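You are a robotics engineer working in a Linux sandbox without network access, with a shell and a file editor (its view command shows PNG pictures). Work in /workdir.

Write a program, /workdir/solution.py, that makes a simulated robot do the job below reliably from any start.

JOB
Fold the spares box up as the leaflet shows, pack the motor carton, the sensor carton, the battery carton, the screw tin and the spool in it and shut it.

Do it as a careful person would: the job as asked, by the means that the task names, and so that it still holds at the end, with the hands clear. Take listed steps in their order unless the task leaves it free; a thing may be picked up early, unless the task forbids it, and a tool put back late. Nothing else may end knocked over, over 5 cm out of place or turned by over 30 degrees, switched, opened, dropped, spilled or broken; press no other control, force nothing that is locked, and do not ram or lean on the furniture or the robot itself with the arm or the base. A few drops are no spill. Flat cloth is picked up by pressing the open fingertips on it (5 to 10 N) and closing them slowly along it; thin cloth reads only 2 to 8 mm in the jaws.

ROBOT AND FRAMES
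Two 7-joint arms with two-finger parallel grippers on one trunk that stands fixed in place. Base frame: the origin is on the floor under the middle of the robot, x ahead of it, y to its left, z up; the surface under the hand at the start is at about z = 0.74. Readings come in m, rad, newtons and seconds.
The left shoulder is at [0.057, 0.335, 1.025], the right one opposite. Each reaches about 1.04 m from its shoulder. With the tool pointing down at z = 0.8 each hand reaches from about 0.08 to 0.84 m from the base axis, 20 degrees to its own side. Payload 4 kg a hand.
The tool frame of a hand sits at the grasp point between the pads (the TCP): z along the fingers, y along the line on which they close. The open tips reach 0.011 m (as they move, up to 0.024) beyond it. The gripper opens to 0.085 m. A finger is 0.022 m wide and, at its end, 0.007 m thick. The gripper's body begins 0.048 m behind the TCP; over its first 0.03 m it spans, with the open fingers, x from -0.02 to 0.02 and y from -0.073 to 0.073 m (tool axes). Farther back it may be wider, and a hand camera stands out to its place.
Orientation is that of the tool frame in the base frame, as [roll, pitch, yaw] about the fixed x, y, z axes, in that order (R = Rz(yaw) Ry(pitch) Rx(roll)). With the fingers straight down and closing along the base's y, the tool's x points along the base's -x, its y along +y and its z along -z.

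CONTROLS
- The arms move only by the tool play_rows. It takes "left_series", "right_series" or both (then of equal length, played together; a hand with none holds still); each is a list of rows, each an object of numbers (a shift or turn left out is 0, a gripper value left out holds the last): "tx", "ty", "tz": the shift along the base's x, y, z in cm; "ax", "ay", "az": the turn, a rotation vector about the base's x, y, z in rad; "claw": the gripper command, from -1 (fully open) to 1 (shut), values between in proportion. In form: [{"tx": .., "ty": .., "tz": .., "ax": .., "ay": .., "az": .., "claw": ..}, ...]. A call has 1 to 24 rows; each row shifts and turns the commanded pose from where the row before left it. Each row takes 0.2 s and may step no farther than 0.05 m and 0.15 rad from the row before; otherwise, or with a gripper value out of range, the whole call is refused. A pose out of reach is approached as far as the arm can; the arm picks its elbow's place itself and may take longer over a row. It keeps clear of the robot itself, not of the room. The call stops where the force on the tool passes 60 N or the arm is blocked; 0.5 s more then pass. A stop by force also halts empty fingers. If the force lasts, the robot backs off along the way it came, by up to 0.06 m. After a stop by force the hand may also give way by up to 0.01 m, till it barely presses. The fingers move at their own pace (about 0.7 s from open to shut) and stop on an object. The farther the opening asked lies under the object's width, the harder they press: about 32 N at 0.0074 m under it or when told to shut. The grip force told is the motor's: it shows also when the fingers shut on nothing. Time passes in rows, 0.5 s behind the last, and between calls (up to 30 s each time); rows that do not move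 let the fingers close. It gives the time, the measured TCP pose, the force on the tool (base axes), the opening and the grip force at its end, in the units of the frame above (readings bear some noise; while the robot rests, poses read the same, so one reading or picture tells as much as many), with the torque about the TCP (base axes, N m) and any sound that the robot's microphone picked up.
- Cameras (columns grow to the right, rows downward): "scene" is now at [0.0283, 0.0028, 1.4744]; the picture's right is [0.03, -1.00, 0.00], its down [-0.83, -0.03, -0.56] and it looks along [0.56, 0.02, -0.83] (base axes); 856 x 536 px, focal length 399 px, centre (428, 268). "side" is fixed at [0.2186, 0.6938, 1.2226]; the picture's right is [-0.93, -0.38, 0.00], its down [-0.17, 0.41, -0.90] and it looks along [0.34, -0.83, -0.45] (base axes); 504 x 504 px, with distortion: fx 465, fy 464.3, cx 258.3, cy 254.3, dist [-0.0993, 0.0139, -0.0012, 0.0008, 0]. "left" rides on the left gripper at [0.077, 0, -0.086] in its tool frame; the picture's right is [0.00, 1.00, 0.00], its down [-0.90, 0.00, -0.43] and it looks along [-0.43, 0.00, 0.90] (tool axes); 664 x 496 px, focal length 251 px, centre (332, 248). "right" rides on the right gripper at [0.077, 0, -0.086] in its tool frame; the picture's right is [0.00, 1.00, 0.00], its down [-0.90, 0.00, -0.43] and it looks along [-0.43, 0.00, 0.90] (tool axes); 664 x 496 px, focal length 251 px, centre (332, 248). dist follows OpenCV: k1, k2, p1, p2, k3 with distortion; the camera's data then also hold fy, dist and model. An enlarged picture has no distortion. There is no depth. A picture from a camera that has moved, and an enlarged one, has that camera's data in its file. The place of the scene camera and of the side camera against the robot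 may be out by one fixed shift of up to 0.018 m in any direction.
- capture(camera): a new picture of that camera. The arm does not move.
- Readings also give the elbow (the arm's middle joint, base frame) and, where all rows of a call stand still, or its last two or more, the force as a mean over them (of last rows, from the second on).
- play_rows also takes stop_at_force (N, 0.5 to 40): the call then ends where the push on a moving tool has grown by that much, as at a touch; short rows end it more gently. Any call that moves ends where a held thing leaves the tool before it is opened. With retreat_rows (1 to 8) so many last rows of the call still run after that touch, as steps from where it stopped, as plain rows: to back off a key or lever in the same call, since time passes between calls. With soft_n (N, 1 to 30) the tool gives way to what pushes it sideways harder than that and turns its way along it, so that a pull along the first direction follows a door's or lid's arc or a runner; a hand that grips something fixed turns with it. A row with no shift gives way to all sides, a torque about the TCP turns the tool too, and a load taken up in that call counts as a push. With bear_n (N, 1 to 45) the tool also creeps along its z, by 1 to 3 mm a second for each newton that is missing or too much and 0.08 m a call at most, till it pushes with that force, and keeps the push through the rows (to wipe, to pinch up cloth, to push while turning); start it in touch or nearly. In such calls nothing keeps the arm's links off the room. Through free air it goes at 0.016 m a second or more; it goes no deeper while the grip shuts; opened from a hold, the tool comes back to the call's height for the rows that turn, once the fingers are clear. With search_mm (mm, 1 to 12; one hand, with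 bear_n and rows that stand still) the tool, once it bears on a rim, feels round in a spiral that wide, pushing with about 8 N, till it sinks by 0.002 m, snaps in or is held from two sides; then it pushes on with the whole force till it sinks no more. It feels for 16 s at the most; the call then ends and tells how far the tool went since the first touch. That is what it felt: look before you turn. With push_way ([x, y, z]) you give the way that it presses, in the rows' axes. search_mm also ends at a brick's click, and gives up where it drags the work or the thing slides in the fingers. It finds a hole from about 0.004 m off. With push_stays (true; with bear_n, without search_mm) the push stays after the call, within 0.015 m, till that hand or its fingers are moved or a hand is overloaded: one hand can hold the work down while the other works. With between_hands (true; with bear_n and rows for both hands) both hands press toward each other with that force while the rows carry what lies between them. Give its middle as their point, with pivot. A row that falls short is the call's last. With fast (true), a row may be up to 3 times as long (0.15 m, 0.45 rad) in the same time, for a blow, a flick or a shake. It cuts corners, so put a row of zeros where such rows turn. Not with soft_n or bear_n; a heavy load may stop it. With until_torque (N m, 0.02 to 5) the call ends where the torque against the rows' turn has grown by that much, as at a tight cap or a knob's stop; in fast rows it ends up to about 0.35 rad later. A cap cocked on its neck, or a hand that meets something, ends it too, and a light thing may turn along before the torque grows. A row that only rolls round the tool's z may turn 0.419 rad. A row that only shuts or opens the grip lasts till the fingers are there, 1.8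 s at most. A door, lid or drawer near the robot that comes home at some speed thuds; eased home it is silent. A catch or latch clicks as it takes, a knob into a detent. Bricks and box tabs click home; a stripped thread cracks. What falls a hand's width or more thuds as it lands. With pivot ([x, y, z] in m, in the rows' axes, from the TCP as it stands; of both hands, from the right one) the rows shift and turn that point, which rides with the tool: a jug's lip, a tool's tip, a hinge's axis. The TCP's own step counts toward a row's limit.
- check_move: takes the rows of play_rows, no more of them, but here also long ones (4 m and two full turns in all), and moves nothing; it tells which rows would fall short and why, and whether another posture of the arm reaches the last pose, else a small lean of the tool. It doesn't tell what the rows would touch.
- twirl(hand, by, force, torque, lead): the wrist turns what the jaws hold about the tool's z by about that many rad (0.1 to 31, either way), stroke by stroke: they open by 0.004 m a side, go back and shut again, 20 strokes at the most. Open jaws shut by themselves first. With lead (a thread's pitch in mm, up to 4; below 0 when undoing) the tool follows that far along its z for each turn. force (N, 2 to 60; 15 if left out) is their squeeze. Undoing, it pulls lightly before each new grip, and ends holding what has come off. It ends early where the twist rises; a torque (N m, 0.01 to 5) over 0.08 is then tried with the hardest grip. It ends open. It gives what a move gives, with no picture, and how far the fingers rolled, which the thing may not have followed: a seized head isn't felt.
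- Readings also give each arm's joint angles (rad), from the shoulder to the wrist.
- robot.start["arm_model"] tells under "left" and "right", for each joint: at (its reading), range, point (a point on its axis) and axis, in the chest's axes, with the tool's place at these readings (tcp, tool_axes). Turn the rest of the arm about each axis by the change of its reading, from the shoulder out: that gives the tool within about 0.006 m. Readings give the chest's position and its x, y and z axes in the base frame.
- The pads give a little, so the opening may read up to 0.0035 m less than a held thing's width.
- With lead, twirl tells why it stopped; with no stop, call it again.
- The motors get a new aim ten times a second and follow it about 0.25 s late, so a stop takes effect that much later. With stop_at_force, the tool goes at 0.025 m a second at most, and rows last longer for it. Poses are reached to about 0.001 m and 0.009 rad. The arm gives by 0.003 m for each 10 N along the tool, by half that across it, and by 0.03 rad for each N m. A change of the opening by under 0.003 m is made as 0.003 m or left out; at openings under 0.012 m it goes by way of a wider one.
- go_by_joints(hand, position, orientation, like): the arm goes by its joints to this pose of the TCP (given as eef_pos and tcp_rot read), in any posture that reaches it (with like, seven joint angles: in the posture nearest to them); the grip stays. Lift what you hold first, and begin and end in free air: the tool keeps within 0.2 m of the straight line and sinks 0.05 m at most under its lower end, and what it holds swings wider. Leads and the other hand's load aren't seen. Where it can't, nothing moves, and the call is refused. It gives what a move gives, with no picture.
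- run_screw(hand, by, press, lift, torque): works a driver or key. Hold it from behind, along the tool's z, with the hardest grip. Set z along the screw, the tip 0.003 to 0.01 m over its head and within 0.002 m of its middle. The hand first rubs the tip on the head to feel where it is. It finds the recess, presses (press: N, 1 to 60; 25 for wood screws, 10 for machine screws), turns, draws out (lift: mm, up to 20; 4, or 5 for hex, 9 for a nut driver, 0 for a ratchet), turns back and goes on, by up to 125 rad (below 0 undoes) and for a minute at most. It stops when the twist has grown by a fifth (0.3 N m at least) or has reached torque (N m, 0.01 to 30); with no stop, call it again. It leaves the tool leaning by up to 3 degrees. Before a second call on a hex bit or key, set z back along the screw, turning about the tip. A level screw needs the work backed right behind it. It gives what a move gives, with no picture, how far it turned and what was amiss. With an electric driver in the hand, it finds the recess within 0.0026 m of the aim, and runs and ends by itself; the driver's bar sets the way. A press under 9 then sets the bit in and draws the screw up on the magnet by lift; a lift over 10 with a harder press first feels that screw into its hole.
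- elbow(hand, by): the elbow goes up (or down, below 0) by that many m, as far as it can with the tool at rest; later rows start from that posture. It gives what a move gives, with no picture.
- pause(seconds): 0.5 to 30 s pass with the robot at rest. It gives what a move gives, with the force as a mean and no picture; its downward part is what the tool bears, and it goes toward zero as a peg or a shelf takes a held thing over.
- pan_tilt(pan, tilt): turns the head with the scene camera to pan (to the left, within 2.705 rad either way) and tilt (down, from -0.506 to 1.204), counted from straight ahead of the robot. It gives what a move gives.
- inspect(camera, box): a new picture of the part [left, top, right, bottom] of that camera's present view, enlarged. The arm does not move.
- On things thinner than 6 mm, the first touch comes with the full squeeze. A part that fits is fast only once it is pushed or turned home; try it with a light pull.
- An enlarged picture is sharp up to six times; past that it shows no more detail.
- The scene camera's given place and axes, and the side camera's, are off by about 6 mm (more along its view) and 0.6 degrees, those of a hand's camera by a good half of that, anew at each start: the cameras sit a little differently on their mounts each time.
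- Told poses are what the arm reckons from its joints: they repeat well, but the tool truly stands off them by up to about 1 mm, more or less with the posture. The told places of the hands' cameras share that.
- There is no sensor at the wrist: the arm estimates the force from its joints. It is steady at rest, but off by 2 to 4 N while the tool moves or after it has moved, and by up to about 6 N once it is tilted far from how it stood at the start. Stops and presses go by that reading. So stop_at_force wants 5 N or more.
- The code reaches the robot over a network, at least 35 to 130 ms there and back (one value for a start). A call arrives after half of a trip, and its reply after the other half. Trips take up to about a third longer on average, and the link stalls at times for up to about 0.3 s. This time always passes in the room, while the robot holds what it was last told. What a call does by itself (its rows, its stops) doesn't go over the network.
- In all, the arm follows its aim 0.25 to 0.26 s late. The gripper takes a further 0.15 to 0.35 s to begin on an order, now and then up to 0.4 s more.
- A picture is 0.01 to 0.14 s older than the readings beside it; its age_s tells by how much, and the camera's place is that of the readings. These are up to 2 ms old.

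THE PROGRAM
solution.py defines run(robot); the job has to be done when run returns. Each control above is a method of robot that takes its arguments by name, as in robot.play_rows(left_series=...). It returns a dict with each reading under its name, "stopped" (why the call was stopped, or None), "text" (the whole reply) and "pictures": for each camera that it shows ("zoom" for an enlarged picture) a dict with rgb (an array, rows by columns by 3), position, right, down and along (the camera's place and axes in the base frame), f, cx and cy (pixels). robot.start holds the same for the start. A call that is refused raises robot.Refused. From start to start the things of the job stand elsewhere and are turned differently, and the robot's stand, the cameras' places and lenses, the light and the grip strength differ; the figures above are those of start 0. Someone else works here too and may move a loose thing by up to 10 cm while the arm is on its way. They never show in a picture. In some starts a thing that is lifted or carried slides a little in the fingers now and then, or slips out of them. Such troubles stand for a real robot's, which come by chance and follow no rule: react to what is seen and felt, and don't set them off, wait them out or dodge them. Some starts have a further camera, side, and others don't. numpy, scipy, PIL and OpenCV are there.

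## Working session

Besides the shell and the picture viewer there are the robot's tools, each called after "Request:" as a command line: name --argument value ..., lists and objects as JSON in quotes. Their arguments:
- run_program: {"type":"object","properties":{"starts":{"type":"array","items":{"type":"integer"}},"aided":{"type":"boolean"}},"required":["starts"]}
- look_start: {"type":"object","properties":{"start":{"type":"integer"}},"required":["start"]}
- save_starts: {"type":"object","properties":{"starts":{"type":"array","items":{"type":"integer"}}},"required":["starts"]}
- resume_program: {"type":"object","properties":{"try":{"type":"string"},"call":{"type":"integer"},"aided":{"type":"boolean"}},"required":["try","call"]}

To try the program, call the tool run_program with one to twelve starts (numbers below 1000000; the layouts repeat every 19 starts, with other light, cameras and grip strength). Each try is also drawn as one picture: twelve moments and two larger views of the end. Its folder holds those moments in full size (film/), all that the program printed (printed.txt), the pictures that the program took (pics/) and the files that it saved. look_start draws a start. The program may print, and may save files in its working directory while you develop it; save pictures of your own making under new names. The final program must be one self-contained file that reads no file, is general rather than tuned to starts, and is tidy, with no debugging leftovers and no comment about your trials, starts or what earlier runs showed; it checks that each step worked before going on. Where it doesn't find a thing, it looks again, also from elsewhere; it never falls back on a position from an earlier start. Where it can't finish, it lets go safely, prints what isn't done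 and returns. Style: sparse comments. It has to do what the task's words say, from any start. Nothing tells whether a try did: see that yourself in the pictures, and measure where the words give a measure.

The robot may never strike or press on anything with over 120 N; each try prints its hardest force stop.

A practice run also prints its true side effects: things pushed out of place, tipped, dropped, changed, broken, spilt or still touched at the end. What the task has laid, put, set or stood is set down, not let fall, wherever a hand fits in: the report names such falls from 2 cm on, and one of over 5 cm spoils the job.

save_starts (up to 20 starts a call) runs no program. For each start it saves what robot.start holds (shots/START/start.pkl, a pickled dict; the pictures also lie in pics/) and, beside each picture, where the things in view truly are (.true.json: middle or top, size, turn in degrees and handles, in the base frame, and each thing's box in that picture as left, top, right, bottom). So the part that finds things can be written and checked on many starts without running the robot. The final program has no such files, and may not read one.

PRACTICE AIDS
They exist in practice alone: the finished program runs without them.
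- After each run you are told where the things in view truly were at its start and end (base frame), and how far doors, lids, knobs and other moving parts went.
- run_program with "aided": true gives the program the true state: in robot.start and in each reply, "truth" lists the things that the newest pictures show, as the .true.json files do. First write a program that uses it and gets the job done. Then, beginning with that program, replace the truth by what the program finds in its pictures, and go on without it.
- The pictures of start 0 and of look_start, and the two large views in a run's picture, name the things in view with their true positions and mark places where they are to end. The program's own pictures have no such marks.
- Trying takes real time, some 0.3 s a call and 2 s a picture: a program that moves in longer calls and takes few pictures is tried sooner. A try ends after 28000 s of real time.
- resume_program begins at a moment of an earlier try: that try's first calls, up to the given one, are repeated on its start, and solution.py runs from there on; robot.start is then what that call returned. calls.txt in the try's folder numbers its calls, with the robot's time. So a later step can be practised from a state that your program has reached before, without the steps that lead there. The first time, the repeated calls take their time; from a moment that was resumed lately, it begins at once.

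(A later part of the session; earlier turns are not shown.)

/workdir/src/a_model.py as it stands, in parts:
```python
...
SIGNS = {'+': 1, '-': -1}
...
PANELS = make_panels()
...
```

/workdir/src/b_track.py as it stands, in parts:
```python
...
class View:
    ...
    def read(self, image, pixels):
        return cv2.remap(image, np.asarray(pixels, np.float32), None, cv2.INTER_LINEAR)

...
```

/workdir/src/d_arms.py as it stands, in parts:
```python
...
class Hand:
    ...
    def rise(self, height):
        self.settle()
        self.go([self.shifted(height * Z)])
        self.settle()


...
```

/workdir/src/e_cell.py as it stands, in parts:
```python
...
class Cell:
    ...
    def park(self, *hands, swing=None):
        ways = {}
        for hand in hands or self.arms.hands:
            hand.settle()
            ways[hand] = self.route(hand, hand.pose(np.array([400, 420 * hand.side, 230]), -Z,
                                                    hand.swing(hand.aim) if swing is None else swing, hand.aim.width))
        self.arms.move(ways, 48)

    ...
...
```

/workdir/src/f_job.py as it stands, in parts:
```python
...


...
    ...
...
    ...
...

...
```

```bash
        self.table = Table(self.capture('scene'), box_shapes(self.state) + [s.points() for s in self.spares])

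    def track(self, unsure=()):
        """Finds the box anew, and for each unsure crease the best of its listed angles."""
        unsure = dict(unsure)
        sure = [n for n in PANELS if n not in with_children(unsure)]
        extremes = [{**self.state, **{n: angles[i] for n, angles in unsure.items()}} for i in (0, -1)]
        view = self.zoom(np.concatenate([card_points(s) for s in extremes]), 10)
        state = fit([view], self.state, dict(x=10, y=10, yaw=3), (18, 10, 6, 3), sure)
        if agreement([view], state, sure) < .35:
            raise Lost('the box is not where it was')
        for name, angles in unsure.items():
            state = scan([view], state, [{name: a} for a in angles])
        self.state = fit([view], state, {**dict(x=2, y=2, yaw=.7), **dict.fromkeys(unsure, 3)}, (4, 3, 2))

    def recover(self):
        self.back_off()
        self.state = find_box(self.capture('scene'), self.state, self.state['yaw'] + np.arange(-45, 46, 3))

    def find(self, spares):
        """Looks for spares where they were, and then all over the table."""
        missing = []
        for spare in spares:
            if spare.place is None or not self.spot(spare, self.zoom(spare.place + grid([-110, 110], [-110, 110], 0)),
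                                                    spare.place * [1, 1, 0], 105, .5):
                missing.append(spare)
        best = {spare: (.45, None, 0) for spare in missing}
        for x in (680, 400):
            wanted = [s for s in missing if best[s][0] < .55]
            for y in (0, 270, -270) if wanted else ():
                view = self.zoom(grid([x - 180, x + 180], [y - 175, y + 175], 0))
                for spare in wanted:
                    best[spare] = max(best[spare], spare.match(view, np.array([x, y, 0.]), 155), key=lambda m: m[0])
        for spare in missing:
            _, spare.place, spare.yaw = best[spare]
        for spare in missing:
            if spare.place is None:
                raise Failed(f'the {spare.name} is not in view')

    def spot(self, spare, view, middle, span, least):
        score, place, yaw = spare.match(view, middle, span)
        if score > least:
            spare.place, spare.yaw = place, yaw
        return score > least

    # ---- picking and placing

    def grasp_pose(self, spare, grasp, gap):
        tips = spare.place + Z * (3.5 + 11 * norm(grasp.z[:2]))
        tips = tips + grasp.z * [1, 1, 0] * spare.height / 3
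        return grasp.hand.pose(tips, grasp.z, grasp.swing, grasp.width)._replace(width=grasp.width + gap)

    def plan_grasp(self, spare):
        obstacles, options = self.obstacles(spare), []
        for hand in self.arms.hands:
            turns = range(0, 360, 30) if spare.round else (0, 180)
            for swing in (hand.swing_toward(turn(Z * (spare.yaw + a)) @ X) for a in turns):
                for angle in (0, 5, 10, 15):
                    grasp = Grasp(hand, lean((hand.shoulder - spare.place) * [1, 1, 0], angle), swing, spare.width)
                    pose = self.grasp_pose(spare, grasp, 12)
                    poses = [pose._replace(place=pose.place + Z * z) for z in (0, 35, 70)]
                    if -15 < swing < 300 and all(map(hand.reaches, poses)):
                        roll = abs(np.degrees(pose.axes[2, 1]))
                        options.append((min(clearance(poses, obstacles), 12) - .2 * angle - .5 * roll
                                        - abs(swing) / 100 - norm(spare.place - hand.shoulder) / 100, grasp))
        if not options:
            raise Failed(f'the {spare.name} is out of reach')
        return max(options, key=lambda o: o[0])[1]

    def pick(self, spare):
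        self.find([spare])
        for _ in range(3):
            grasp, place, yaw = self.plan_grasp(spare), spare.place, spare.yaw
            hand, pose = grasp.hand, self.grasp_pose(spare, grasp, 12)
            self.travel(hand, pose._replace(place=pose.place + 70 * Z))
            view = self.capture(hand.name)
            if self.spot(spare, view, place, 8, .25):
                break
            if not self.spot(spare, view, place, 110, .45):
                raise Failed(f'the {spare.name} is not under the hand')
            if self.plan_grasp(spare).hand is not hand:
                self.park(hand)
        else:
            raise Failed(f'the {spare.name} does not stay put')
        grasp = grasp._replace(swing=grasp.swing + hand.side * wrap(spare.yaw - yaw, 180))
        pose = self.grasp_pose(spare, grasp, 12)
        hand.go([pose._replace(place=pose.place + Z * z) for z in (70, 26)])
        if hand.go([pose], stop_at_force=8)['stopped']:
            raise Failed(f'the fingers met something beside the {spare.name}')
        hand.set_width(spare.width - SQUEEZE)
        if abs(hand.measured().width - spare.width + 1.5) > 3 or hand.reading('finger_force') < 5:
            raise Failed(f'the {spare.name} is not in the fingers')
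        return grasp

    def put(self, spare, grasp, place, swing):
        """Sets the held spare down, level as it was picked, its middle at 'place'."""
        hand, obstacles = grasp.hand, self.obstacles(spare)
        level = np.c_[unit(np.cross(hand.aim.axes[:, 1], -Z)), unit(hand.aim.axes[:, 1] * [1, 1, 0]), -Z]
        pitch = np.degrees(np.arcsin(-grasp.z @ level[:, 0]))
        spare.place = place
        grasp = grasp._replace(swing=swing, z=lean([-cos(swing), -hand.side * sin(swing), 0], pitch))
        goal = self.grasp_pose(spare, grasp, -SQUEEZE)
        self.travel(hand, goal._replace(place=goal.place + 62 * Z), spare)
        score, seen, yaw = spare.match(self.capture(hand.name), place + 62 * Z, 25)
        if hand.reading('finger_force') < 5:
            raise Failed(f'the {spare.name} slipped out')
        if score > .3:
            error = 0 if spare.round else wrap(hand.swing_toward(turn(Z * yaw) @ X) - swing, 180)
            spare.place = 2 * place + 62 * Z - seen
            goal = self.grasp_pose(spare, grasp._replace(swing=swing - error), -SQUEEZE)
            spare.place = place
        hand.go([goal._replace(place=goal.place + Z * z) for z in (62, 28)])
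        hand.touch(36, 5)
        landed = hand.measured().place[2] - goal.place[2]
        hand.go([hand.shifted(.7 * Z)])
        hand.set_width(spare.width + 6)
        hand.go([hand.shifted(-grasp.z * 25), hand.shifted(Z * 85)])
        if not self.spot(spare, self.capture(hand.name), place, 25, .25):
            raise Failed(f'the {spare.name} is not where it was put')


EOF
sed -i 's/^class Failed(Exception):\n    pass//' src/a_model.py
python3 - <<'EOF'
s=open('/workdir/src/a_model.py').read()
s=s.replace("class Failed(Exception):\n    pass\n","class Failed(Exception):\n    pass\n\n\nclass Lost(Failed):\n    pass\n")
open('/workdir/src/a_model.py','w').write(s)
EOF
rm src/e_job.py
cat > src/f_job.py <<'EOF'
# ---------------------------------------------------------------- the job

def on_face(angle, along, off=CARD):
    """Outward distance from the crease, and height, of a point on the outer face of a panel raised by that angle."""
    return along * cos(angle) + off * sin(angle), CARD + along * sin(angle) - off * cos(angle)


def between(start, goal, share):
    return {**start, **{k: start[k] + share * (goal[k] - start[k]) for k in POSE}}


def within(flat, x0, x1, y0, y1):
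    return (flat[..., 0] > x0) & (flat[..., 0] < x1) & (flat[..., 1] > y0) & (flat[..., 1] < y1)


class Job(Cell):

    # ---- making room

    def in_the_way(self, goal, points):
        """Which points lie where the blank slides to its goal, or where the fingers work there."""
        flat = in_box(goal, points)
        needed = within(flat, -185, 0, -62, -8) | within(flat, -172, 0, 185, 245) | within(flat, -45, 45, -265, 360)
        for share in np.linspace(0, 1, 7):
            needed |= blank_distance(between(self.state, goal, share), points) < (8 if share else 2)
        return needed

    def working_pose(self):
        yaw = self.state['yaw'] - wrap(self.state['yaw'], 180)
        taken, options = GRID[self.table.taken][::3], []
        for shift in range(-80, 121, 10):
            goal = {**self.state, 'x': max(self.table.edge + 165, 425), 'y': (60 + shift) * self.F.side, 'yaw': yaw}
            flat = in_box(goal, taken)
            crowded = within(flat, -165, 165, -200, 330) | within(flat, -65, 65, -310, 400)
            seams = (goal['y'] - self.table.seams) * self.F.side
            on_seam = ((abs(seams + 180) < 22) | (abs(seams - 310) < 20)).any()
            moves = sum(self.in_the_way(goal, s.points()).any() for s in self.spares)
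            options.append((abs(shift) + 5 * crowded.sum() + 60 * on_seam + 25 * moves, goal))
        return min(options, key=lambda o: o[0])[1]

    def set_aside(self, spare, goal):
        self.find([spare])
        hand = self.plan_grasp(spare).hand
        blocked = self.table.taken | ~self.table.top | self.in_the_way(goal, GRID)
        blocked |= silhouette(self.overview, [s.points() for s in self.spares if s is not spare])
        room = np.minimum(free_distance(blocked), 60)
        room -= 10 * (abs(GRID[0, :, 1, None] - self.table.seams) < 35).any(1)
        grasp = self.pick(spare)
        span = norm((GRID - grasp.hand.shoulder)[..., :2])
        score = room - norm(GRID - spare.place) / 40 - 100 * (abs(span - 500) > 190)
        self.put(spare, grasp, GRID[np.unravel_index(score.argmax(), score.shape)], grasp.swing)
        self.park(grasp.hand)

    def drag(self, goal):
        spots = {self.F: (0, -40, 15), self.L: (0, 190, 15)}
        for hand, spot in spots.items():
            self.travel(hand, hand.pose(self.world(spot), lean(Y * hand.side, 10), 0, 0))
            hand.touch(22)
        starts = {hand: hand.shifted(-2.5 * Z) for hand in spots}
        origin, ways = self.world(0 * Z), {hand: [] for hand in spots}
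        count = int(max(norm(box_frame(goal)[1] - origin) / 6, abs(goal['yaw'] - self.state['yaw']))) + 2
        for share in np.linspace(0, 1, count):
            state = between(self.state, goal, share)
            twist = turn(Z * (state['yaw'] - self.state['yaw']))
            for hand, start in starts.items():
                axes = twist @ start.axes
                tips = box_frame(state)[1] + twist @ (start.place + reach(0) * start.axes[:, 2] - origin)
                ways[hand].append(Pose(tips - reach(0) * start.axes[:, 2], start.axes, 0))
        self.arms.move(ways)
        self.arms.move({hand: [hand.shifted(30 * Z)] for hand in spots})
        self.state = goal

    def make_room(self):
        self.track()
        goal = self.working_pose()
        for spare in self.spares:
            if self.in_the_way(goal, spare.points()).any():
                self.set_aside(spare, goal)
        for _ in range(3):
            if abs(self.state['x'] - goal['x']) < 5 and abs(self.state['y'] - goal['y']) < 10 \
                    and abs(self.state['yaw'] - goal['yaw']) < 2.5:
                return self.park()
            self.drag(goal)
            self.track()
        raise Failed('the blank does not slide into place')

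    # ---- folding

    def hold(self, hand, spot, force, preload=0 * X, angle=30):
        """Presses the box to the table, and braces against the other hand's push."""
        self.travel(hand, self.pose(hand, (*spot, 20), lean(Y if hand is self.L else -Y, angle), 0, 0))
        hand.touch(26)
        hand.bear(force, box_frame(self.state)[0] @ preload)

    def nose(self, hand, root, out, swing):
        """Poses of the open hand that put its outer pad's end at a distance out from the root and at a height."""
        return lambda s, h, angle=3: self.pose(hand, root + out * s + Z * h, lean(out, angle), swing, OPEN, out)

    def lift_edge(self, hand, nose, length, push):
        """The pad's friction lifts the edge of a panel that lies flat on the table."""
        self.travel(hand, nose(length + 8, 10))
        hand.touch(15)
        table = hand.measured().place[2] - nose(0, 0).place[2]
        way = [nose(length - 1 - push * k, table - 1) for k in (0, .5, 1)]
        way += [nose((length - push + 1) * cos(a) - 2, table + 1 + (length - 7) * sin(a))
                for a in (5, 12, 20, 28, 36, 44, 52)]
        hand.go(way)
        self.arms.wait(2)
        hand.go([nose(length + 12, length - 10)])

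    def crease(self, name, along, length, fold, wanted):
        """Bends a panel well past the angle at which it is to rest, for the card springs back."""
        panel = PANELS[name]
        out, on_floor = panel.outward, panel.parent == 'floor'
        hand, holder = (self.F, self.L) if on_floor else (self.L, self.F)
        nose = self.nose(hand, (panel.hinge + along) * [1, 1, 0], out, 0 if name == 'flap' else 270)
        self.track({name: range(0, 112, 4)} if self.tried[name] else ())
        if wanted[0] < self.state[name]:
            return
        self.tried[name] += 1
        self.hold(holder, (0, 45) if on_floor else (0, 145), 36, 6 * out)
        self.track()
        if self.state[name] < 14:
            self.lift_edge(hand, nose, length, 14 if on_floor else 11)
            self.state[name] = 20
            self.track({name: range(0, 40, 4)})
        else:
            self.travel(hand, nose(length + 12, length))
        start, radius = max(self.state[name], 18), .7 * length
        way = [nose(length * cos(a), max(4, length * sin(a) + CARD + radius - length))
               for a in np.linspace(min(start, 80), 85, 7)]
        arc = [nose(*on_face(a, radius)) for a in np.linspace(95, fold, 8)]
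        hand.go([nose(length + 12, max(4, length * sin(start) - 12))] + way + arc, 12)
        self.arms.wait(10)
        hand.go(arc[::-2] + [nose(length - 5, radius), nose(length, 100)], 15)
        holder.rise(20)
        self.state[name] = .55 * fold
        self.track({name: range(0, 112, 4)})
        if self.state[name] < wanted[0]:
            raise Failed(f'the {name} rests at {self.state[name]:.0f} degrees')

    def fold_ear(self, name):
        """The half-open fingers push the ear round and then slide over it and its wall."""
        hand = self.F if name.startswith('front') else self.L
        out, along = X * SIGNS[name[-1]], PANELS[name].outward
        self.track()

        def fork(a, b):
            return self.pose(hand, out * a + along * b + 22 * Z, lean(-X, 5 * (out @ X > 0)), 270, 32, -out)

        self.travel(hand, fork(120, 108))
        hand.go([fork(*p) for p in ((95, 108), (77, 102), (69, 88), (68, 65), (68, 45))], 10)
        self.arms.wait(8)
        hand.go([fork(68, 70), fork(70, 100)], 10)
        hand.rise(80)
        self.park(hand)
        self.state[name] = 88
        self.track({name: range(0, 112, 4)})
        if self.state[name] < 70:
            raise Failed(f'the {name} rests at {self.state[name]:.0f} degrees')

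    def raise_front(self):
        hand = self.F
        nose = self.nose(hand, -END * Y, -Y, 0)
        self.track()
        self.hold(self.L, (0, 30), 36, -6 * Y)
        self.track()
        self.lift_edge(hand, self.nose(hand, -(END + WALL + 3) * Y, -Y, 0), TOP + INNER - 3, 13)
        self.state['top'] = 18
        self.track({'top': range(0, 60, 4)})
        way = [nose(113, 40, 45)] + [nose(s, h, 45) for s, h in ((113, 7), (73, 7), (61, 8), (51, 9), (43, 11))]
        way += [nose(*on_face(a, 40), b) for a, b in ((25, 42), (40, 36), (55, 30), (70, 25), (85, 22), (95, 20))]
        hand.go(way[:2])
        hand.go(way[2:], 7)
        self.arms.wait(6)
        hand.go([nose(18, 40, 20), nose(38, 35, 20), nose(58, 40, 20), nose(75, 130, 25)], 15)
        self.state['front'] = 52
        self.track({'front': range(0, 72, 4), 'top': range(0, 100, 5)})
        if self.state['front'] < 35:
            raise Failed('the front wall did not rise')

    def lock_front(self):
        """One hand rolls the inner wall over and holds it; the other presses the wall's top till the tabs click."""
        hand, other = self.F, self.L

        def fork(s, h, width, angle):
            return self.pose(hand, (35, -s, h), lean(-Y, angle), 0, width, Y)

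        self.travel(hand, fork(152, 68, 60, 25))
        hand.go([fork(*k) for k in ((115, 74, 60, 25), (90, 81, 60, 25), (66, 80, 60, 25), (48, 69, 60, 25),
                                    (40, 51, 58, 25))], 7)
        for k in ((41, 41, 45, 22), (48, 29, 34, 17), (56, 22, 24, 10), (62, 19, 16, 4), (68, 17, 9, 0)):
            hand.go([fork(*k)] * 2, 7)
        loose, tight = fork(56.5, 16, 22, 0), fork(73.2, 16, 0, 0)
        hand.go([tight] * 2)
        self.arms.wait(2)
        hand.go([loose] * 3)
        self.state.update(front=90, top=50, inner=110)
        other.rise(70)
        other.travel(self.pose(other, (-58, -72, 75), lean((-1, 2, 0), 33), 270, 0), 90)
        other.touch(35)
        clicks = self.arms.clicks
        for _ in range(3):
            other.bear(32)
            hand.go([tight] * 3)
            self.arms.wait(1)
            if self.arms.clicks >= clicks + 2:
                break
            other.bear(8)
            self.arms.wait(1)
            other.bear(35)
            if self.arms.clicks >= clicks + 2:
                break
            hand.go([loose] * 3)
        other.rise(50)
        hand.set_width(30)
        hand.rise(70)
        self.state.update(front=90, top=88, inner=91)
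        self.park(swing=0)
        self.track({'front': range(40, 96, 5)})
        if self.state['front'] < 82:
            raise Failed('the front wall did not lock')

    def raise_back(self):
        """A pull at a wing breaks the back wall's crease, and a push from under the lid sets it."""
        hand = self.L
        self.track()
        self.hold(self.F, (25, -15), 30, angle=25)
        self.track()

        def pinch(back, lid, width, away=0):
            twist = turn(X * (back + lid))
            z = twist @ unit(lean(Y, 30) - .1 * X)
            s, h = on_face(back, WALL, 0)
            tips = np.array([0, END + s, h]) + twist @ [-86, 90, 11] - z * away
            return self.pose(hand, tips, z, 270, 0)._replace(width=width)

        self.travel(hand, pinch(0, 0, 30, 70))
        hand.go([pinch(0, 0, 30)])
        hand.set_width(0)
        if hand.measured().width < .5:
            raise Failed('the wing is not in the fingers')
        hand.go([pinch(back, lid, 0) for back, lid in ((10, 0), (20, -2), (35, -4), (50, -6), (62, -8))], 8)
        self.arms.wait(7)
        hand.go([pinch(back, lid, 0) for back, lid in ((50, -4), (40, -2), (33, 0))], 10)
        hand.set_width(30)
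        hand.go([pinch(33, 0, 30, 70)])
        self.state['back'] = 23
        self.track({'back': range(0, 50, 3)})
        nose = self.nose(hand, END * Y, Y, 0)
        self.travel(hand, nose(208, 120, 45))
        hand.go([nose(203, 22, 45), nose(175, 22, 45)])
        hand.go([nose(*on_face(a, r), b) for a, r, b in ((14, 170, 45), (25, 168, 45), (40, 166, 45), (55, 164, 42),
                                                         (70, 160, 38), (85, 155, 33), (95, 150, 30))], 15)
        self.arms.wait(10)
        hand.go([nose(*on_face(a, r), b) for a, r, b in ((80, 158, 35), (65, 164, 40), (50, 168, 45), (42, 172, 45),
                                                         (40, 215, 45))], 20)
        self.state['back'] = 42
        self.F.rise(20)
        hand.rise(100)
        self.park(swing=0)
        self.track({'back': range(0, 70, 3)})
        if self.state['back'] < 30:
            raise Failed('the back wall did not rise')

    # ---- packing and shutting

    def pack(self, spare):
        self.track()
        grasp = self.pick(spare)
        hand, place = grasp.hand, self.world(spare.slot)
        swing = wrap(hand.swing_toward(box_frame(self.state)[0][:, 0]))
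        self.put(spare, grasp, place, swing)
        self.park(hand)
        if abs(in_box(self.state, spare.points())[:, :2]).max(0).tolist() > [82, 62] and 0:
            raise Failed(f'the {spare.name} is not in its place')

    def shut(self):
        F, L = self.F, self.L
        self.track()

        def stop(y, h, angle):
            z = lean(-Y, angle)
            return self.pose(F, np.array([0, y, h]) - 11 * np.cross(X, z), z, 270, OPEN)

        def fork(s, h, angle, width):
            z = lean(Y, angle)
            return self.pose(L, np.array([0, s, h]) + 3.5 * np.cross(X, z), z, 0, width, -Y)

        def pushing(angle, along, off=4.5):
            s, h = on_face(angle, along, off)
            return fork(END + s, h, 55, 0)

        def on_lid(angle, along, width=OPEN):
            s, h = on_face(90 + angle, along, 4.5)
            return fork(END + s, WALL + h, min(55, np.degrees(np.arccos((2 - s) / 88.5))), width)

        self.travel(F, stop(-90, 38, 35))
        F.go([stop(-78.5, 38, 35)], 7)
        self.travel(L, pushing(35, 215, 20))
        L.go([pushing(35, 170, 15)])
        L.go([pushing(*k) for k in ((50, 168), (62, 163), (75, 155), (85, 145), (95, 135))], 15)
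        L.go([on_lid(15, 80, w) for w in np.linspace(0, OPEN, 12)], 15)
        L.go([on_lid(*k) for k in ((28, 75), (40, 72), (50, 72), (60, 74), (74, 77))], 6)
        F.go([stop(-100, 40, 30), stop(-108, 76, 25)], 15)
        F.go([stop(y, h, 22) for y, h in ((-88, 75), (-78, 71), (-70, 68), (-63, 66))], 4)
        L.go([on_lid(78, 78), on_lid(83, 80)], 3)
        F.go([stop(-75, 68, 22), stop(-100, 68, 25)], 10)
        L.go([on_lid(86, 81), on_lid(90, 82), on_lid(92, 82)], 3)
        self.arms.wait(8)
        L.go([L.shifted(box_frame(self.state)[0] @ [0, 3, 10])], 4)
        L.rise(70)
        self.state.update(back=88, lid=92, flap=88)
        self.park(swing=0)
        self.arms.wait(5)
        self.track({'back': range(40, 96, 5), 'lid': range(30, 96, 5)})
        if self.state['back'] + self.state['lid'] < 172:
            raise Failed('the lid did not stay shut')

    def steps(self):
        yield 'find the blank and the spares', self.survey
        yield 'make room', self.make_room
        for s in '-+':
            yield 'fold a side wall', lambda: self.crease('side' + s, -35 * Y, WALL, 160, (76, 95))
        for name in ('front ear-', 'front ear+', 'back ear-', 'back ear+'):
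            yield 'fold an ear', lambda: self.fold_ear(name)
        yield 'raise the front wall', self.raise_front
        yield 'lock the front wall', self.lock_front
        yield 'fold the flap', lambda: self.crease('flap', 20 * X, FLAP, 105, (48, 70))
        for s in '+-':
            yield 'fold a wing', lambda: self.crease('wing' + s, 222 * Y, WING, 172, (92, 110))
        yield 'raise the back wall', self.raise_back
        for spare in self.spares:
            yield f'pack the {spare.name}', lambda: self.pack(spare)
        yield 'shut the lid', self.shut


EOF
sed -i 's/        self.table = None$/        self.table, self.tried = None, Counter()/' src/e_cell.py; sed -i 's/from collections import namedtuple/from collections import Counter, namedtuple/' src/a_model.py
cat > dev/dbg.py <<'EOF'
import pickle, time, base64, zlib, traceback
np.set_printoptions(suppress=True, precision=1, linewidth=200)
NAMES={'front wall':'front','wall top':'top','inner wall':'inner','back wall':'back','lid':'lid','lid flap':'flap'}
for a,s in(('right','+'),('left','-')): NAMES.update({a+' side':'side'+s,a+' front ear':'front ear'+s,a+' back ear':'back ear'+s,a+' lid wing':'wing'+s})
def short(n): return ''.join(w[:2 if ' ' not in n else 1] for w in n.rstrip('+-').split())+(n[-1] if n[-1] in '+-' else '')
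class Spy:
    def __init__(s,robot,n=0): s.r=robot; s.start=robot.start; s.Refused=robot.Refused; s.n=n; s.truth={}; s.fresh=set(); s.take(robot.start); s.verbose=False; s.J=None
    def take(s,r):
        if r.get('truth'): s.fresh={t['name'] for t in r['truth']}; s.truth.update({t['name']:t for t in r['truth']})
    def __getattr__(s,k):
        f=getattr(s.r,k)
        def g(**kw):
            r=f(**kw); s.n+=1; s.take(r)
            extra=[l for l in r['text'].split('\n') if l.startswith(('heard','stopped')) and 'stop_at_force' not in kw or 'short by' in l or 'leant' in l or 'left the' in l]
            if extra: print('  !!',s.n,[e[:170] for e in extra])
            if s.verbose and k in('play_rows','pause'):
                J=s.J; J.arms.reply=r; A=box_frame(J.state)[0]; T=s.true()
                print('   .',s.n,*['%s %s w%.0f %s'%(H,in_box(J.state,h.tips()).round().astype(int),h.measured().width,(h.reading('force')@A).round().astype(int)) for H,h in(('F',J.F),('L',J.L))],' '.join('%s=%.0f'%(short(n),T[n]) for n in s.verbose if n in T),'box %.0f %.0f'%tuple(in_box(J.state,np.array([T['x'],T['y'],0]))[:2]) if 'x' in T else '')
            return r
        return g
    def true(s,fresh=False):
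        T={}
        if 'spares box' not in s.truth: return T
        b=s.truth['spares box']; mir=cos(b['yaw'])>0
        T=dict(x=b['centre'][0]*1000,y=b['centre'][1]*1000,yaw=b['yaw'])
        for n,t in s.truth.items():
            if n[11:] in NAMES and 'now' in t and (n in s.fresh or not fresh):
                k=NAMES[n[11:]]
                if mir and k[-1] in '+-': k=k[:-1]+'+-'[k[-1]=='+']
                T[k]=t['now']
        return T
def pack_view(v): return dict(camera=v.camera,links=v.links,rgb=v.rgb.astype(np.uint8),position=(v.told_place+TABLE)/1000,right=v.told_axes[:,0],down=v.told_axes[:,1],along=v.told_axes[:,2],f=v.f,cx=v.centre[0]+.5,cy=v.centre[1]+.5)
class Dev(Job):
    def zoom(self,*a,**k): self.last_view=super().zoom(*a,**k); return self.last_view
    def track(self,unsure=(),*a,**k):
        before=dict(self.state)
        try: super().track(unsure,*a,**k)
        finally:
            T=self.robot.true(); Fr=self.robot.true(True); s=self.state
            print(' track',self.robot.n,'%.0f %.0f %.1f'%(s['x'],s['y'],s['yaw']),'err %.1f %.1f %.1f'%(s['x']-T['x'],s['y']-T['y'],wrap(s['yaw']-T['yaw'])) if T else '','agree %.2f'%agreement([self.last_view],s),' '.join('%s=%.0f(%s%.0f)'%(short(n),s[n],'' if n in Fr else '~',T.get(n,-99)) for n in dict(unsure)))
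            if SAVE: pickle.dump(dict(view=pack_view(self.last_view),before=before,after=s,unsure=dict(unsure),truth=T,fresh=Fr),open('t%04d.pkl'%self.robot.n,'wb'))
    def spot(self,spare,view,middle,span,least):
        score,place,yaw=spare.match(view,middle,span); t=self.robot.truth.get(spare.name)
        print(' spot',self.robot.n,spare.name,view.camera,'%.2f'%score,place,'%.0f'%yaw,*(['err',(place-np.array(t['centre'])*1000)[:2],'%.0f'%(0 if spare.round else wrap(yaw-t['yaw'],180))] if t else []))
        if SAVE and score<.6: pickle.dump(dict(view=pack_view(view),state=self.state,name=spare.name,middle=middle,span=span,truth=t),open('s%04d.pkl'%self.robot.n,'wb'))
        return super().spot(spare,view,middle,span,least)
    def dump(self,i):
        d=dict(i=i,n=self.robot.n,state=self.state,table=self.table.__dict__,tried=dict(self.tried),F=self.F.name,overview={**pack_view(self.overview),'rgb':None},spares=[(s.place,s.yaw,s.packed) for s in self.spares],aims=[tuple(h.aim) for h in self.arms.hands],truth=self.robot.truth,extra={k:v for k,v in self.__dict__.items() if k in('goal',)})
        pickle.dump(d,open('state%02d.pkl'%i,'wb'))
    def load(self,d):
        self.state=d['state']; self.table=Table.__new__(Table); self.table.__dict__=d['table']; self.tried=Counter(d['tried']); self.__dict__.update(d['extra'])
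        self.F,self.L=self.arms.hands if d['F']=='left' else self.arms.hands[::-1]
        self.overview=View('scene',{**d['overview'],'rgb':np.zeros((536,856,3))}).mount(self.state); self.robot.n=d['n']; self.robot.truth={**d['truth'],**self.robot.truth}
        for s,k in zip(self.spares,d['spares']): s.place,s.yaw,s.packed=k
        for h,a in zip(self.arms.hands,d['aims']): h.aim=h.aim._replace(width=a[2])
def run(robot):
    robot=Spy(robot); J=robot.J=Dev(robot); first=0
    if RESUME: d=pickle.loads(zlib.decompress(base64.b64decode(RESUME))); J.load(d); first=d['i']
    for i,(name,step) in enumerate(J.steps()):
        if i<first: continue
        if i>LAST: break
        if i: J.dump(i)
        print('STEP',i,name,'call',robot.n,'elbows',[h.reading('elbow').round(2).tolist() for h in J.arms.hands] if 0 else '')
        robot.verbose=VERBOSE.get(i,False)
        if not attempt(J,name,step): break
    else: i+=1
    if J.table: J.dump(i)
    print('END',i,'call',robot.n,' '.join('%s=%.0f'%(short(n),v) for n,v in robot.true().items()))
def attempt(J,name,step):
    for k in range(TRIES):
        try: step(); return True
        except Failed as e:
            print('FAILED',J.robot.n,name,e)
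            if k<TRIES-1: J.recover()
EOF
cat > build.py <<'EOF'
import sys,glob,pickle,base64,zlib
o=dict(resume='',last='99',verbose='{}',tries='1',save='1',final='0',extra=''); o.update(a.split('=',1) for a in sys.argv[1:])
src=''.join(open(f).read() for f in sorted(glob.glob('/workdir/src/[a-f]_*.py')))
if o['final']=='1': src+=open('/workdir/src/g_run.py').read()
else:
    blob=''
    if o['resume']:
        run,i=o['resume'].split(':'); raw=open(f'/workdir/runs/{run}/state{int(i):02d}.pkl','rb').read(); blob=base64.b64encode(zlib.compress(raw)).decode(); print('resume',run,'call',pickle.loads(raw)['n'])
    src+=f"RESUME={blob!r}\nLAST={o['last']}\nVERBOSE={o['verbose']}\nTRIES={o['tries']}\nSAVE={o['save']}\n"+open('/workdir/dev/dbg.py').read()+(open(o['extra']).read() if o['extra'] else '')
open('/workdir/solution.py','w').write(src); compile(src,'solution.py','exec')
EOF
sed -i 's/\[a-e\]_/[a-f]_/' dev/tv.py
cat > dev/t6.py <<'EOF'
exec(open('/workdir/dev/tv.py').read())
ims=[]
for s in(0,1,3,4,7,9):
    D=pickle.load(open(f'runs/037_start{s}/data.pkl','rb')); v=V(D['overview']); t=time.time()
    b=find_box(v,dict.fromkeys(CREASES,0.),range(0,360,3)); print([round(float(b[k])) for k in POSE],time.time()-t)
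    J=Job.__new__(Job); J.state=D['state']; v.mount(J.state); J.overview=v; J.spares=make_spares()
    for sp in J.spares: T=D['truth'][sp.name]; sp.place=np.array(T['centre'])*[1000,1000,0]; sp.yaw=T['yaw']
    J.table=Table(v,box_shapes(J.state)+[s.points() for s in J.spares])
    J.F=Hand.__new__(Hand); J.F.side=-1 if box_frame(J.state)[0][1,1]>0 else 1
    g=J.working_pose(); print(J.table.edge,J.table.seams,[g[k] for k in POSE],[s.name for s in J.spares if J.in_the_way(g,s.points()).any()],time.time()-t)
    im=v.read(v.rgb,v.project(GRID)); m=J.table.taken; im[m]=im[m]*.6+[100,0,0]; m=J.in_the_way(g,GRID); im[m]=im[m]*.6+[0,0,100]; ims.append(im[::-1,::-1])
show([ims[:3],ims[3:]])
EOF
python3 dev/t6.py; python3 build.py
```

```text
[452, 6, 162] 0.507404088973999
272.5 [280.  282.5 285.  287.5 290.  292.5] [np.float64(437.5), 60, np.float64(180.0)] ['spool'] 0.7225158214569092
[390, -110, 0] 0.506525993347168
222.5 [230.  232.5 235.  237.5 240.  242.5] [425, -30, np.float64(1.2212453270876722e-15)] ['motor carton'] 0.7169630527496338
[543, 111, 192] 0.48375773429870605
365.0 [330.  332.5 335.  337.5 340.  342.5 540.  542.5] [np.float64(530.0), 120, np.float64(180.00000000000003)] [] 0.6846158504486084
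[471, 68, 156] 0.48806238174438477
222.5 [232.5 235.  237.5 240.  242.5 245. ] [425, 30, np.float64(180.0)] [] 0.6890032291412354
[452, 66, 354] 0.46018004417419434
322.5 [230.  232.5 235.  237.5 240.  242.5] [np.float64(487.5), -10, np.float64(360.0)] ['motor carton'] 0.6565296649932861
[431, -43, 198] 0.46203112602233887
272.5 [180.  182.5 185.  187.5 190.  192.5] [np.float64(437.5), 60, np.float64(180.0)] ['battery carton'] 0.655087947845459
```

View /workdir/pics/m.png

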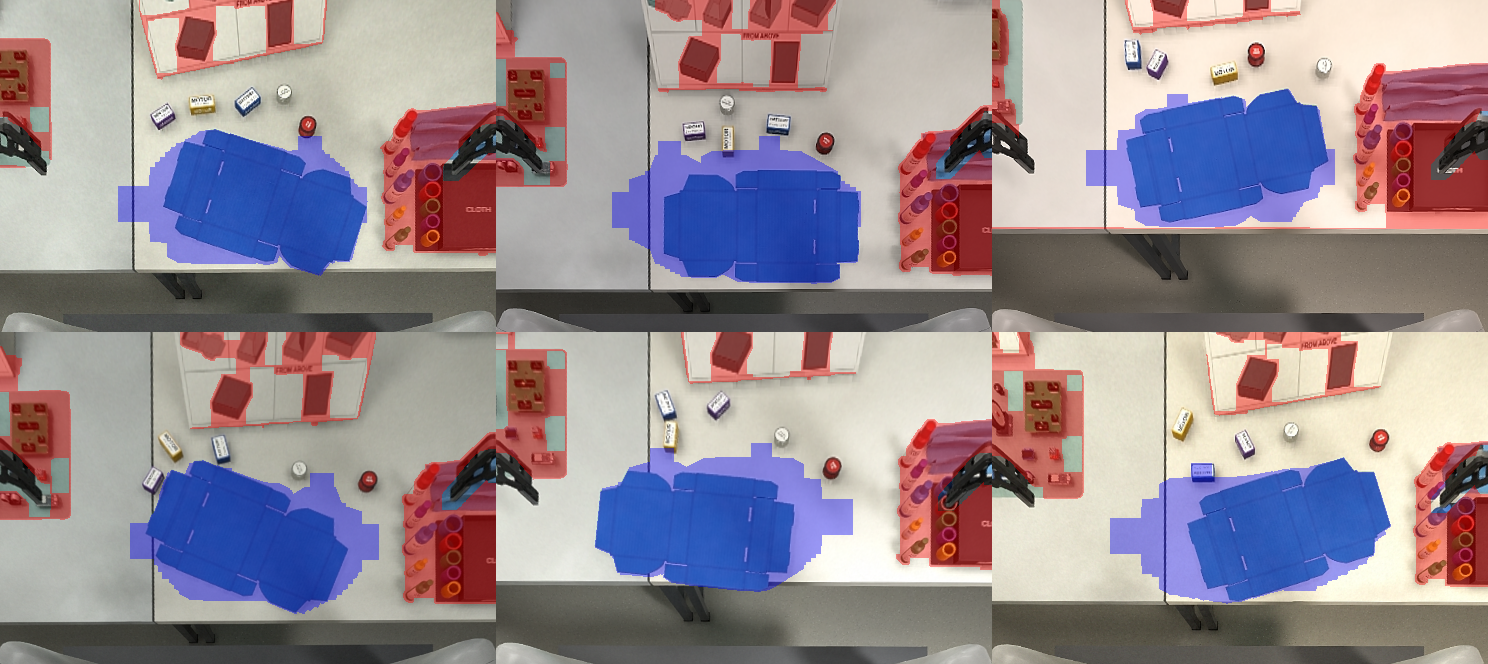

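```bash
cd /workdir; sed -i "s/self.table.edge + 165/self.table.edge + 170/" src/f_job.py
python3 build.py
```

```text
(no output)
```

Request:
run_program --starts '[0,1]' --aided true

```text
start 0: the program ran to its end; ended at 126 s after 79 calls; force stops 0; side effects: none; picture: runs/038_start0/film.png
truly, at the start (base frame, m): spares box middle [0.458, 0.016, 0.741], turned 162.0 degrees; motor carton middle [0.679, 0.111, 0.75], turned -84.0 degrees; spares box inside top [0.457, 0.014, 0.743], turned 162.0 degrees; sensor carton middle [0.651, 0.209, 0.749], turned -56.0 degrees; battery carton middle [0.687, -0.002, 0.748], turned -51.0 degrees; screw tin middle [0.704, -0.091, 0.748], turned 114.0 degrees; spool middle [0.623, -0.149, 0.749], turned 150.0 degrees; spares box inner wall middle [0.506, 0.163, 0.741], turned to 0.0 degrees (shut 90.0, open 0.0); spares box wall top middle [0.498, 0.137, 0.741], turned to -0.0 degrees (shut 90.0, open 0.0); spares box front wall middle [0.489, 0.111, 0.741], turned to -0.0 degrees (shut 90.0, open 0.0); spares box right front ear middle [0.38, 0.149, 0.741], turned to -0.0 degrees (shut 90.0, open 0.0); spares box lid middle [0.396, -0.171, 0.741], turned to 0.0 degrees (shut 90.0, open 0.0); spares box left lid wing middle [0.496, -0.207, 0.741], turned to 0.0 degrees (shut 90.0, open 0.0); spares box back wall middle [0.426, -0.08, 0.741], turned to -0.0 degrees (shut 90.0, open 0.0); spares box lid flap middle [0.368, -0.257, 0.741], turned to 0.0 degrees (shut 90.0, open 0.0); spares box left back ear middle [0.536, -0.116, 0.741], turned to 0.0 degrees (shut 90.0, open 0.0)
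truly, at the end (base frame, m): spares box middle [0.449, 0.059, 0.742], turned 177.0 degrees; motor carton middle [0.679, 0.111, 0.75], turned -84.0 degrees; spares box inside top [0.449, 0.057, 0.743], turned 177.0 degrees; sensor carton middle [0.651, 0.209, 0.749], turned -56.0 degrees; battery carton middle [0.687, -0.002, 0.748], turned -51.0 degrees; screw tin middle [0.704, -0.091, 0.748], turned 114.0 degrees; spool middle [0.672, -0.164, 0.749], turned 148.0 degrees; spares box lid middle [0.439, -0.137, 0.741], turned to 0.0 degrees (shut 90.0, open 0.0); spares box front wall middle [0.455, 0.16, 0.742], turned to 0.0 degrees (shut 90.0, open 0.0); spares box wall top middle [0.456, 0.187, 0.742], turned to -0.0 degrees (shut 90.0, open 0.0); spares box back wall middle [0.444, -0.042, 0.742], turned to -0.0 degrees (shut 90.0, open 0.0); spares box lid flap middle [0.434, -0.228, 0.742], turned to 0.0 degrees (shut 90.0, open 0.0); spares box left lid wing middle [0.544, -0.146, 0.742], turned to 0.0 degrees (shut 90.0, open 0.0); spares box right lid wing middle [0.334, -0.134, 0.742], turned to 0.0 degrees (shut 90.0, open 0.0); spares box inner wall middle [0.457, 0.214, 0.742], turned to -0.0 degrees (shut 90.0, open 0.0); spares box right side middle [0.334, 0.065, 0.742], turned to 0.0 degrees (shut 90.0, open 0.0)
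truly, parts that move: spares box inner wall turns from 90 (shut) to 0 (open) degrees: 0 at the start, 0 to 0 on the way, -0 at the end; spares box wall top turns from 90 (shut) to 0 (open) degrees: -0 at the start, -0 to -0 on the way, -0 at the end; spares box front wall turns from 90 (shut) to 0 (open) degrees: -0 at the start, -0 to -0 on the way, 0 at the end; spares box right front ear turns from 90 (shut) to 0 (open) degrees: -0 at the start, -0 to -0 on the way, 0 at the end; spares box lid turns from 90 (shut) to 0 (open) degrees: 0 at the start, 0 to 0 on the way, 0 at the end; spares box left lid wing turns from 90 (shut) to 0 (open) degrees: 0 at the start, 0 to 0 on the way, 0 at the end; spares box back wall turns from 90 (shut) to 0 (open) degrees: -0 at the start, -0 to -0 on the way, -0 at the end; spares box lid flap turns from 90 (shut) to 0 (open) degrees: 0 at the start, 0 to 0 on the way, 0 at the end
STEP 0 find the blank and the spares call 0 elbows 
STEP 1 make room call 38 elbows 
 track 39 458 16 162.0 err -0.1 0.0 0.0 agree 0.89 
 spot 40 spool scene 0.96 [ 623.3 -148.1    0. ] 0 err [0.3 0.9] 0
 spot 41 spool scene 0.96 [ 623.3 -148.     0. ] 0 err [0.3 1. ] 0
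 spot 44 spool right 0.75 [ 625.2 -150.3    0. ] 0 err [ 2.2 -1.3] 0
 spot 57 spool right 0.73 [ 673.3 -164.9    0. ] 0 err [ 1.3 -0.9] 0
 track 65 453 52 172.5 err 0.2 0.4 0.5 agree 0.83 
 track 72 450 58 175.9 err -0.5 0.7 -0.1 agree 0.83 
 track 79 449 59 177.2 err -0.0 0.3 0.2 agree 0.83 
FAILED 79 make room the blank does not slide into place
END 1 call 79 x=449 y=59 ya=177 in=-0 to=-0 fr=0 fe+=0 li=0 wi-=0 ba=-0 fl=0 be-=0 si+=0 be+=0 wi+=0 si-=0 fe-=0

start 1: the program ran to its end; ended at 224 s after 117 calls; force stops 0; side effects: none; picture: runs/038_start1/film.png
truly, at the start (base frame, m): spares box middle [0.382, -0.108, 0.741], turned -1.0 degrees; motor carton middle [0.587, 0.038, 0.75], turned 0.0 degrees; spares box inside top [0.382, -0.106, 0.743], turned -1.0 degrees; sensor carton middle [0.613, 0.122, 0.749], turned -84.0 degrees; battery carton middle [0.629, -0.086, 0.748], turned -96.0 degrees; screw tin middle [0.678, 0.04, 0.748], turned 67.0 degrees; spool middle [0.582, -0.202, 0.749], turned -131.0 degrees; spares box right front ear middle [0.496, -0.212, 0.741], turned to -0.0 degrees (shut 90.0, open 0.0); contact cleaner bottle middle [0.525, -0.408, 0.79], turned -90.0 degrees; spares box wall top middle [0.38, -0.236, 0.741], turned to -0.0 degrees (shut 90.0, open 0.0); spares box inner wall middle [0.38, -0.263, 0.741], turned to 0.0 degrees (shut 90.0, open 0.0); spares box front wall middle [0.381, -0.209, 0.741], turned to -0.0 degrees (shut 90.0, open 0.0); glue remover bottle middle [0.465, -0.408, 0.777], turned -90.0 degrees; alcohol bottle middle [0.403, -0.408, 0.786], turned -90.0 degrees; spares box right lid wing middle [0.489, 0.09, 0.741], turned to 0.0 degrees (shut 90.0, open 0.0); spares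 box right side middle [0.497, -0.109, 0.741], turned to 0.0 degrees (shut 90.0, open 0.0)
truly, at the end (base frame, m): spares box middle [0.39, -0.003, 0.742], turned -5.0 degrees; motor carton middle [0.586, 0.277, 0.75], turned 0.0 degrees; spares box inside top [0.39, -0.001, 0.743], turned -5.0 degrees; sensor carton middle [0.613, 0.122, 0.749], turned -84.0 degrees; battery carton middle [0.629, -0.086, 0.748], turned -96.0 degrees; screw tin middle [0.678, 0.04, 0.748], turned 67.0 degrees; spool middle [0.582, -0.202, 0.749], turned -131.0 degrees; spares box right side middle [0.483, -0.01, 0.766], turned to 85.0 degrees (shut 90.0, open 0.0); spares box back wall middle [0.398, 0.098, 0.742], turned to 0.0 degrees (shut 90.0, open 0.0); spares box right back ear middle [0.495, 0.089, 0.765], turned to -7.7 degrees (shut 90.0, open 0.0); spares box left side middle [0.298, 0.004, 0.766], turned to 88.2 degrees (shut 90.0, open 0.0); spares box front wall middle [0.382, -0.103, 0.741], turned to -0.0 degrees (shut 90.0, open 0.0); spares box right front ear middle [0.478, -0.112, 0.765], turned to -5.3 degrees (shut 90.0, open 0.0); spares box left back ear middle [0.297, 0.104, 0.765], turned to -18.5 degrees (shut 90.0, open 0.0); spares box wall top middle [0.38, -0.131, 0.742], turned to 0.0 degrees (shut 90.0, open 0.0); spares box lid middle [0.406, 0.193, 0.742], turned to -0.0 degrees (shut 90.0, open 0.0)
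truly, parts that move: spares box right front ear turns from 90 (shut) to 0 (open) degrees: -0 at the start, -20.7 to -0 on the way, -5.3 at the end; spares box wall top turns from 90 (shut) to 0 (open) degrees: -0 at the start, -0 to -0 on the way, 0 at the end; spares box inner wall turns from 90 (shut) to 0 (open) degrees: 0 at the start, 0 to 0 on the way, 0 at the end; spares box front wall turns from 90 (shut) to 0 (open) degrees: -0 at the start, -0 to -0 on the way, -0 at the end; spares box right lid wing turns from 90 (shut) to 0 (open) degrees: 0 at the start, 0 to 0 on the way, 0 at the end; spares box right side turns from 90 (shut) to 0 (open) degrees: 0 at the start, 0 to 143.5 on the way, 85 at the end; spares box left lid wing turns from 90 (shut) to 0 (open) degrees: 0 at the start, 0 to 0 on the way, 0 at the end; spares box lid turns from 90 (shut) to 0 (open) degrees: 0 at the start, -0.1 to 0 on the way, -0 at the end
STEP 0 find the blank and the spares call 0 elbows 
STEP 1 make room call 41 elbows 
 track 42 382 -108 -0.5 err 0.1 -0.5 0.5 agree 0.88 
 spot 43 motor carton scene 1.00 [586.   37.5   0. ] -0 err [-1.  -0.5] -0
 spot 44 motor carton scene 0.99 [586.   37.8   0. ] -0 err [-1.  -0.2] -0
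 spot 47 motor carton left 1.00 [586.2  37.7   0. ] -0 err [-0.8 -0.3] -0
 spot 60 motor carton left 1.00 [585.7 277.3   0. ] 0 err [-0.3  0.3] 0
 track 68 421 -41 -0.4 err 0.3 -0.6 0.6 agree 0.85 
 track 75 424 -33 -0.3 err 0.4 -0.6 -0.3 agree 0.86 
STEP 2 fold a side wall call 76 elbows 
 track 77 424 -33 -0.2 err 0.4 -0.6 -0.2 agree 0.88 
 track 81 426 -34 -0.4 err 0.0 -0.9 -0.4 agree 0.87 
 track 88 426 -36 -1.5 err 0.2 -0.9 0.5 agree 0.86 si-=25(26)
 track 93 427 -35 -1.6 err 0.1 -1.0 0.4 agree 0.81 si-=86(85)
STEP 3 fold a side wall call 93 elbows 
 track 94 427 -35 -1.6 err 0.1 -1.0 0.4 agree 0.81 
 track 98 427 -35 -1.6 err 0.3 -0.3 0.4 agree 0.81 
 track 104 432 -36 -0.2 err 0.5 -1.0 -0.2 agree 0.82 si+=21(22)
 track 109 428 -36 -0.1 err -0.0 -0.8 -0.1 agree 0.59 si+=89(88)
STEP 4 fold an ear call 109 elbows 
 track 110 428 -36 -0.1 err -0.1 -0.8 -0.1 agree 0.59 
 track 117 428 -36 -0.1 err 37.9 -32.8 4.9 agree 0.01 fe-=88(-5)
FAILED 117 fold an ear the box is not where it was
END 4 call 117 x=390 y=-3 ya=-5 fe-=-5 to=0 in=0 fr=-0 wi-=0 si-=85 wi+=0 li=-0 be+=-18 ba=0 fl=0 be-=-8 si+=88 fe+=-18
```

```bash
cd /workdir; python3 - <<'EOF'
s=open('src/f_job.py').read()
s=s.replace('''        hand = self.F if name.startswith('front') else self.L
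        out, along = X * SIGNS[name[-1]], PANELS[name].outward
        self.track()
''','''        hand, holder = (self.F, self.L) if name.startswith('front') else (self.L, self.F)
        out, along = X * SIGNS[name[-1]], PANELS[name].outward
        self.track({name: range(-20, 112, 4)})
        self.hold(holder, -45 * along[:2], 25)
        self.track()
''')
s=s.replace('''        hand.rise(80)
        self.park(hand)
        self.state[name] = 88
        self.track({name: range(0, 112, 4)})''','''        hand.rise(80)
        holder.rise(20)
        self.park()
        self.state[name] = 88
        self.track({name: range(-20, 112, 4)})''')
s=s.replace("WALL, 160, (76, 95))","WALL, 154, (76, 95))")
s=s.replace('''        for _ in range(3):
            if abs(self.state['x'] - goal['x']) < 5''','''        for attempt in range(7):
            if abs(self.state['x'] - goal['x']) < 5''').replace("self.drag(goal)\n","self.drag(between(self.state, goal, 1.5 if attempt else 1.1))\n")
s=s.replace('''        self.state = goal

''','''        self.state = between(self.state, goal, .7)

''')
s=s.replace("                axes = twist @ start.axes\n","")
open('src/f_job.py','w').write(s)
EOF
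python3 build.py resume=038_start1:4 verbose="{8:['front','top','inner'],9:['front','top','inner']}"
```

```text
resume 038_start1 call 117
```

Request:
resume_program --try "038_start1" --call 109 --aided true

```text
start 1: the program ran to its end; ended at 232 s after 13 calls; force stops 0; side effects: none; picture: runs/039_start1/film.png
truly, at the start (base frame, m): spares box middle [0.382, -0.108, 0.741], turned -1.0 degrees; motor carton middle [0.587, 0.038, 0.75], turned 0.0 degrees; spares box inside top [0.382, -0.106, 0.743], turned -1.0 degrees; sensor carton middle [0.613, 0.122, 0.749], turned -84.0 degrees; battery carton middle [0.629, -0.086, 0.748], turned -96.0 degrees; screw tin middle [0.678, 0.04, 0.748], turned 67.0 degrees; spool middle [0.582, -0.202, 0.749], turned -131.0 degrees; spares box right front ear middle [0.496, -0.212, 0.741], turned to -0.0 degrees (shut 90.0, open 0.0); contact cleaner bottle middle [0.525, -0.408, 0.79], turned -90.0 degrees; spares box wall top middle [0.38, -0.236, 0.741], turned to -0.0 degrees (shut 90.0, open 0.0); spares box inner wall middle [0.38, -0.263, 0.741], turned to 0.0 degrees (shut 90.0, open 0.0); spares box front wall middle [0.381, -0.209, 0.741], turned to -0.0 degrees (shut 90.0, open 0.0); glue remover bottle middle [0.465, -0.408, 0.777], turned -90.0 degrees; alcohol bottle middle [0.403, -0.408, 0.786], turned -90.0 degrees; spares box right lid wing middle [0.489, 0.09, 0.741], turned to 0.0 degrees (shut 90.0, open 0.0); spares box right side middle [0.497, -0.109, 0.741], turned to 0.0 degrees (shut 90.0, open 0.0)
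truly, at the end (base frame, m): spares box middle [0.429, -0.034, 0.742], turned 1.0 degrees; motor carton middle [0.586, 0.277, 0.75], turned 0.0 degrees; spares box inside top [0.429, -0.033, 0.743], turned 1.0 degrees; sensor carton middle [0.613, 0.122, 0.749], turned -84.0 degrees; battery carton middle [0.629, -0.086, 0.748], turned -96.0 degrees; screw tin middle [0.678, 0.04, 0.748], turned 67.0 degrees; spool middle [0.582, -0.202, 0.749], turned -131.0 degrees; alcohol bottle middle [0.403, -0.408, 0.786], turned -90.0 degrees; glue remover bottle middle [0.465, -0.408, 0.777], turned -90.0 degrees; flux bottle middle [0.342, -0.408, 0.772], turned -90.0 degrees; contact cleaner bottle middle [0.525, -0.408, 0.79], turned -90.0 degrees; lens fluid bottle middle [0.285, -0.408, 0.781], turned -90.0 degrees; main controller module middle [0.525, 0.497, 0.746], turned -90.0 degrees; cleaning caddy middle [0.37, -0.6, 0.754], turned -90.0 degrees; spares box lid flap middle [0.426, 0.253, 0.742], turned to 0.0 degrees (shut 90.0, open 0.0); motor driver module middle [0.587, 0.51, 0.75], turned -90.0 degrees
truly, parts that move: spares box right front ear turns from 90 (shut) to 0 (open) degrees: -0 at the start, -20.7 to 3.4 on the way, 3.4 at the end; spares box wall top turns from 90 (shut) to 0 (open) degrees: -0 at the start, -0.1 to -0 on the way, -0.1 at the end; spares box inner wall turns from 90 (shut) to 0 (open) degrees: 0 at the start, 0 to 0.7 on the way, 0.7 at the end; spares box front wall turns from 90 (shut) to 0 (open) degrees: -0 at the start, -0 to -0 on the way, 0 at the end; spares box right lid wing turns from 90 (shut) to 0 (open) degrees: 0 at the start, 0 to 0 on the way, 0 at the end; spares box right side turns from 90 (shut) to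 0 (open) degrees: 0 at the start, 0 to 143.5 on the way, 85.1 at the end; spares box left lid wing turns from 90 (shut) to 0 (open) degrees: 0 at the start, 0 to 0 on the way, 0 at the end; spares box lid turns from 90 (shut) to 0 (open) degrees: 0 at the start, -0.1 to 0 on the way, -0 at the end
STEP 4 fold an ear call 117 elbows 
 track 118 428 -36 -0.1 err -0.1 -0.8 -0.1 agree 0.59 fe-=-20(~-5)
 track 122 428 -36 -0.1 err 0.2 -0.4 -0.1 agree 0.59 
 track 130 430 -35 0.8 err 0.7 -1.2 -0.2 agree 0.68 fe-=3(~3)
FAILED 130 fold an ear the front ear- rests at 3 degrees
END 4 call 130 x=429 y=-34 ya=1 fe-=3 to=-0 in=1 fr=0 wi-=0 si-=85 wi+=0 li=-0 be+=-18 ba=0 fl=0 be-=-8 si+=88 fe+=-18
```

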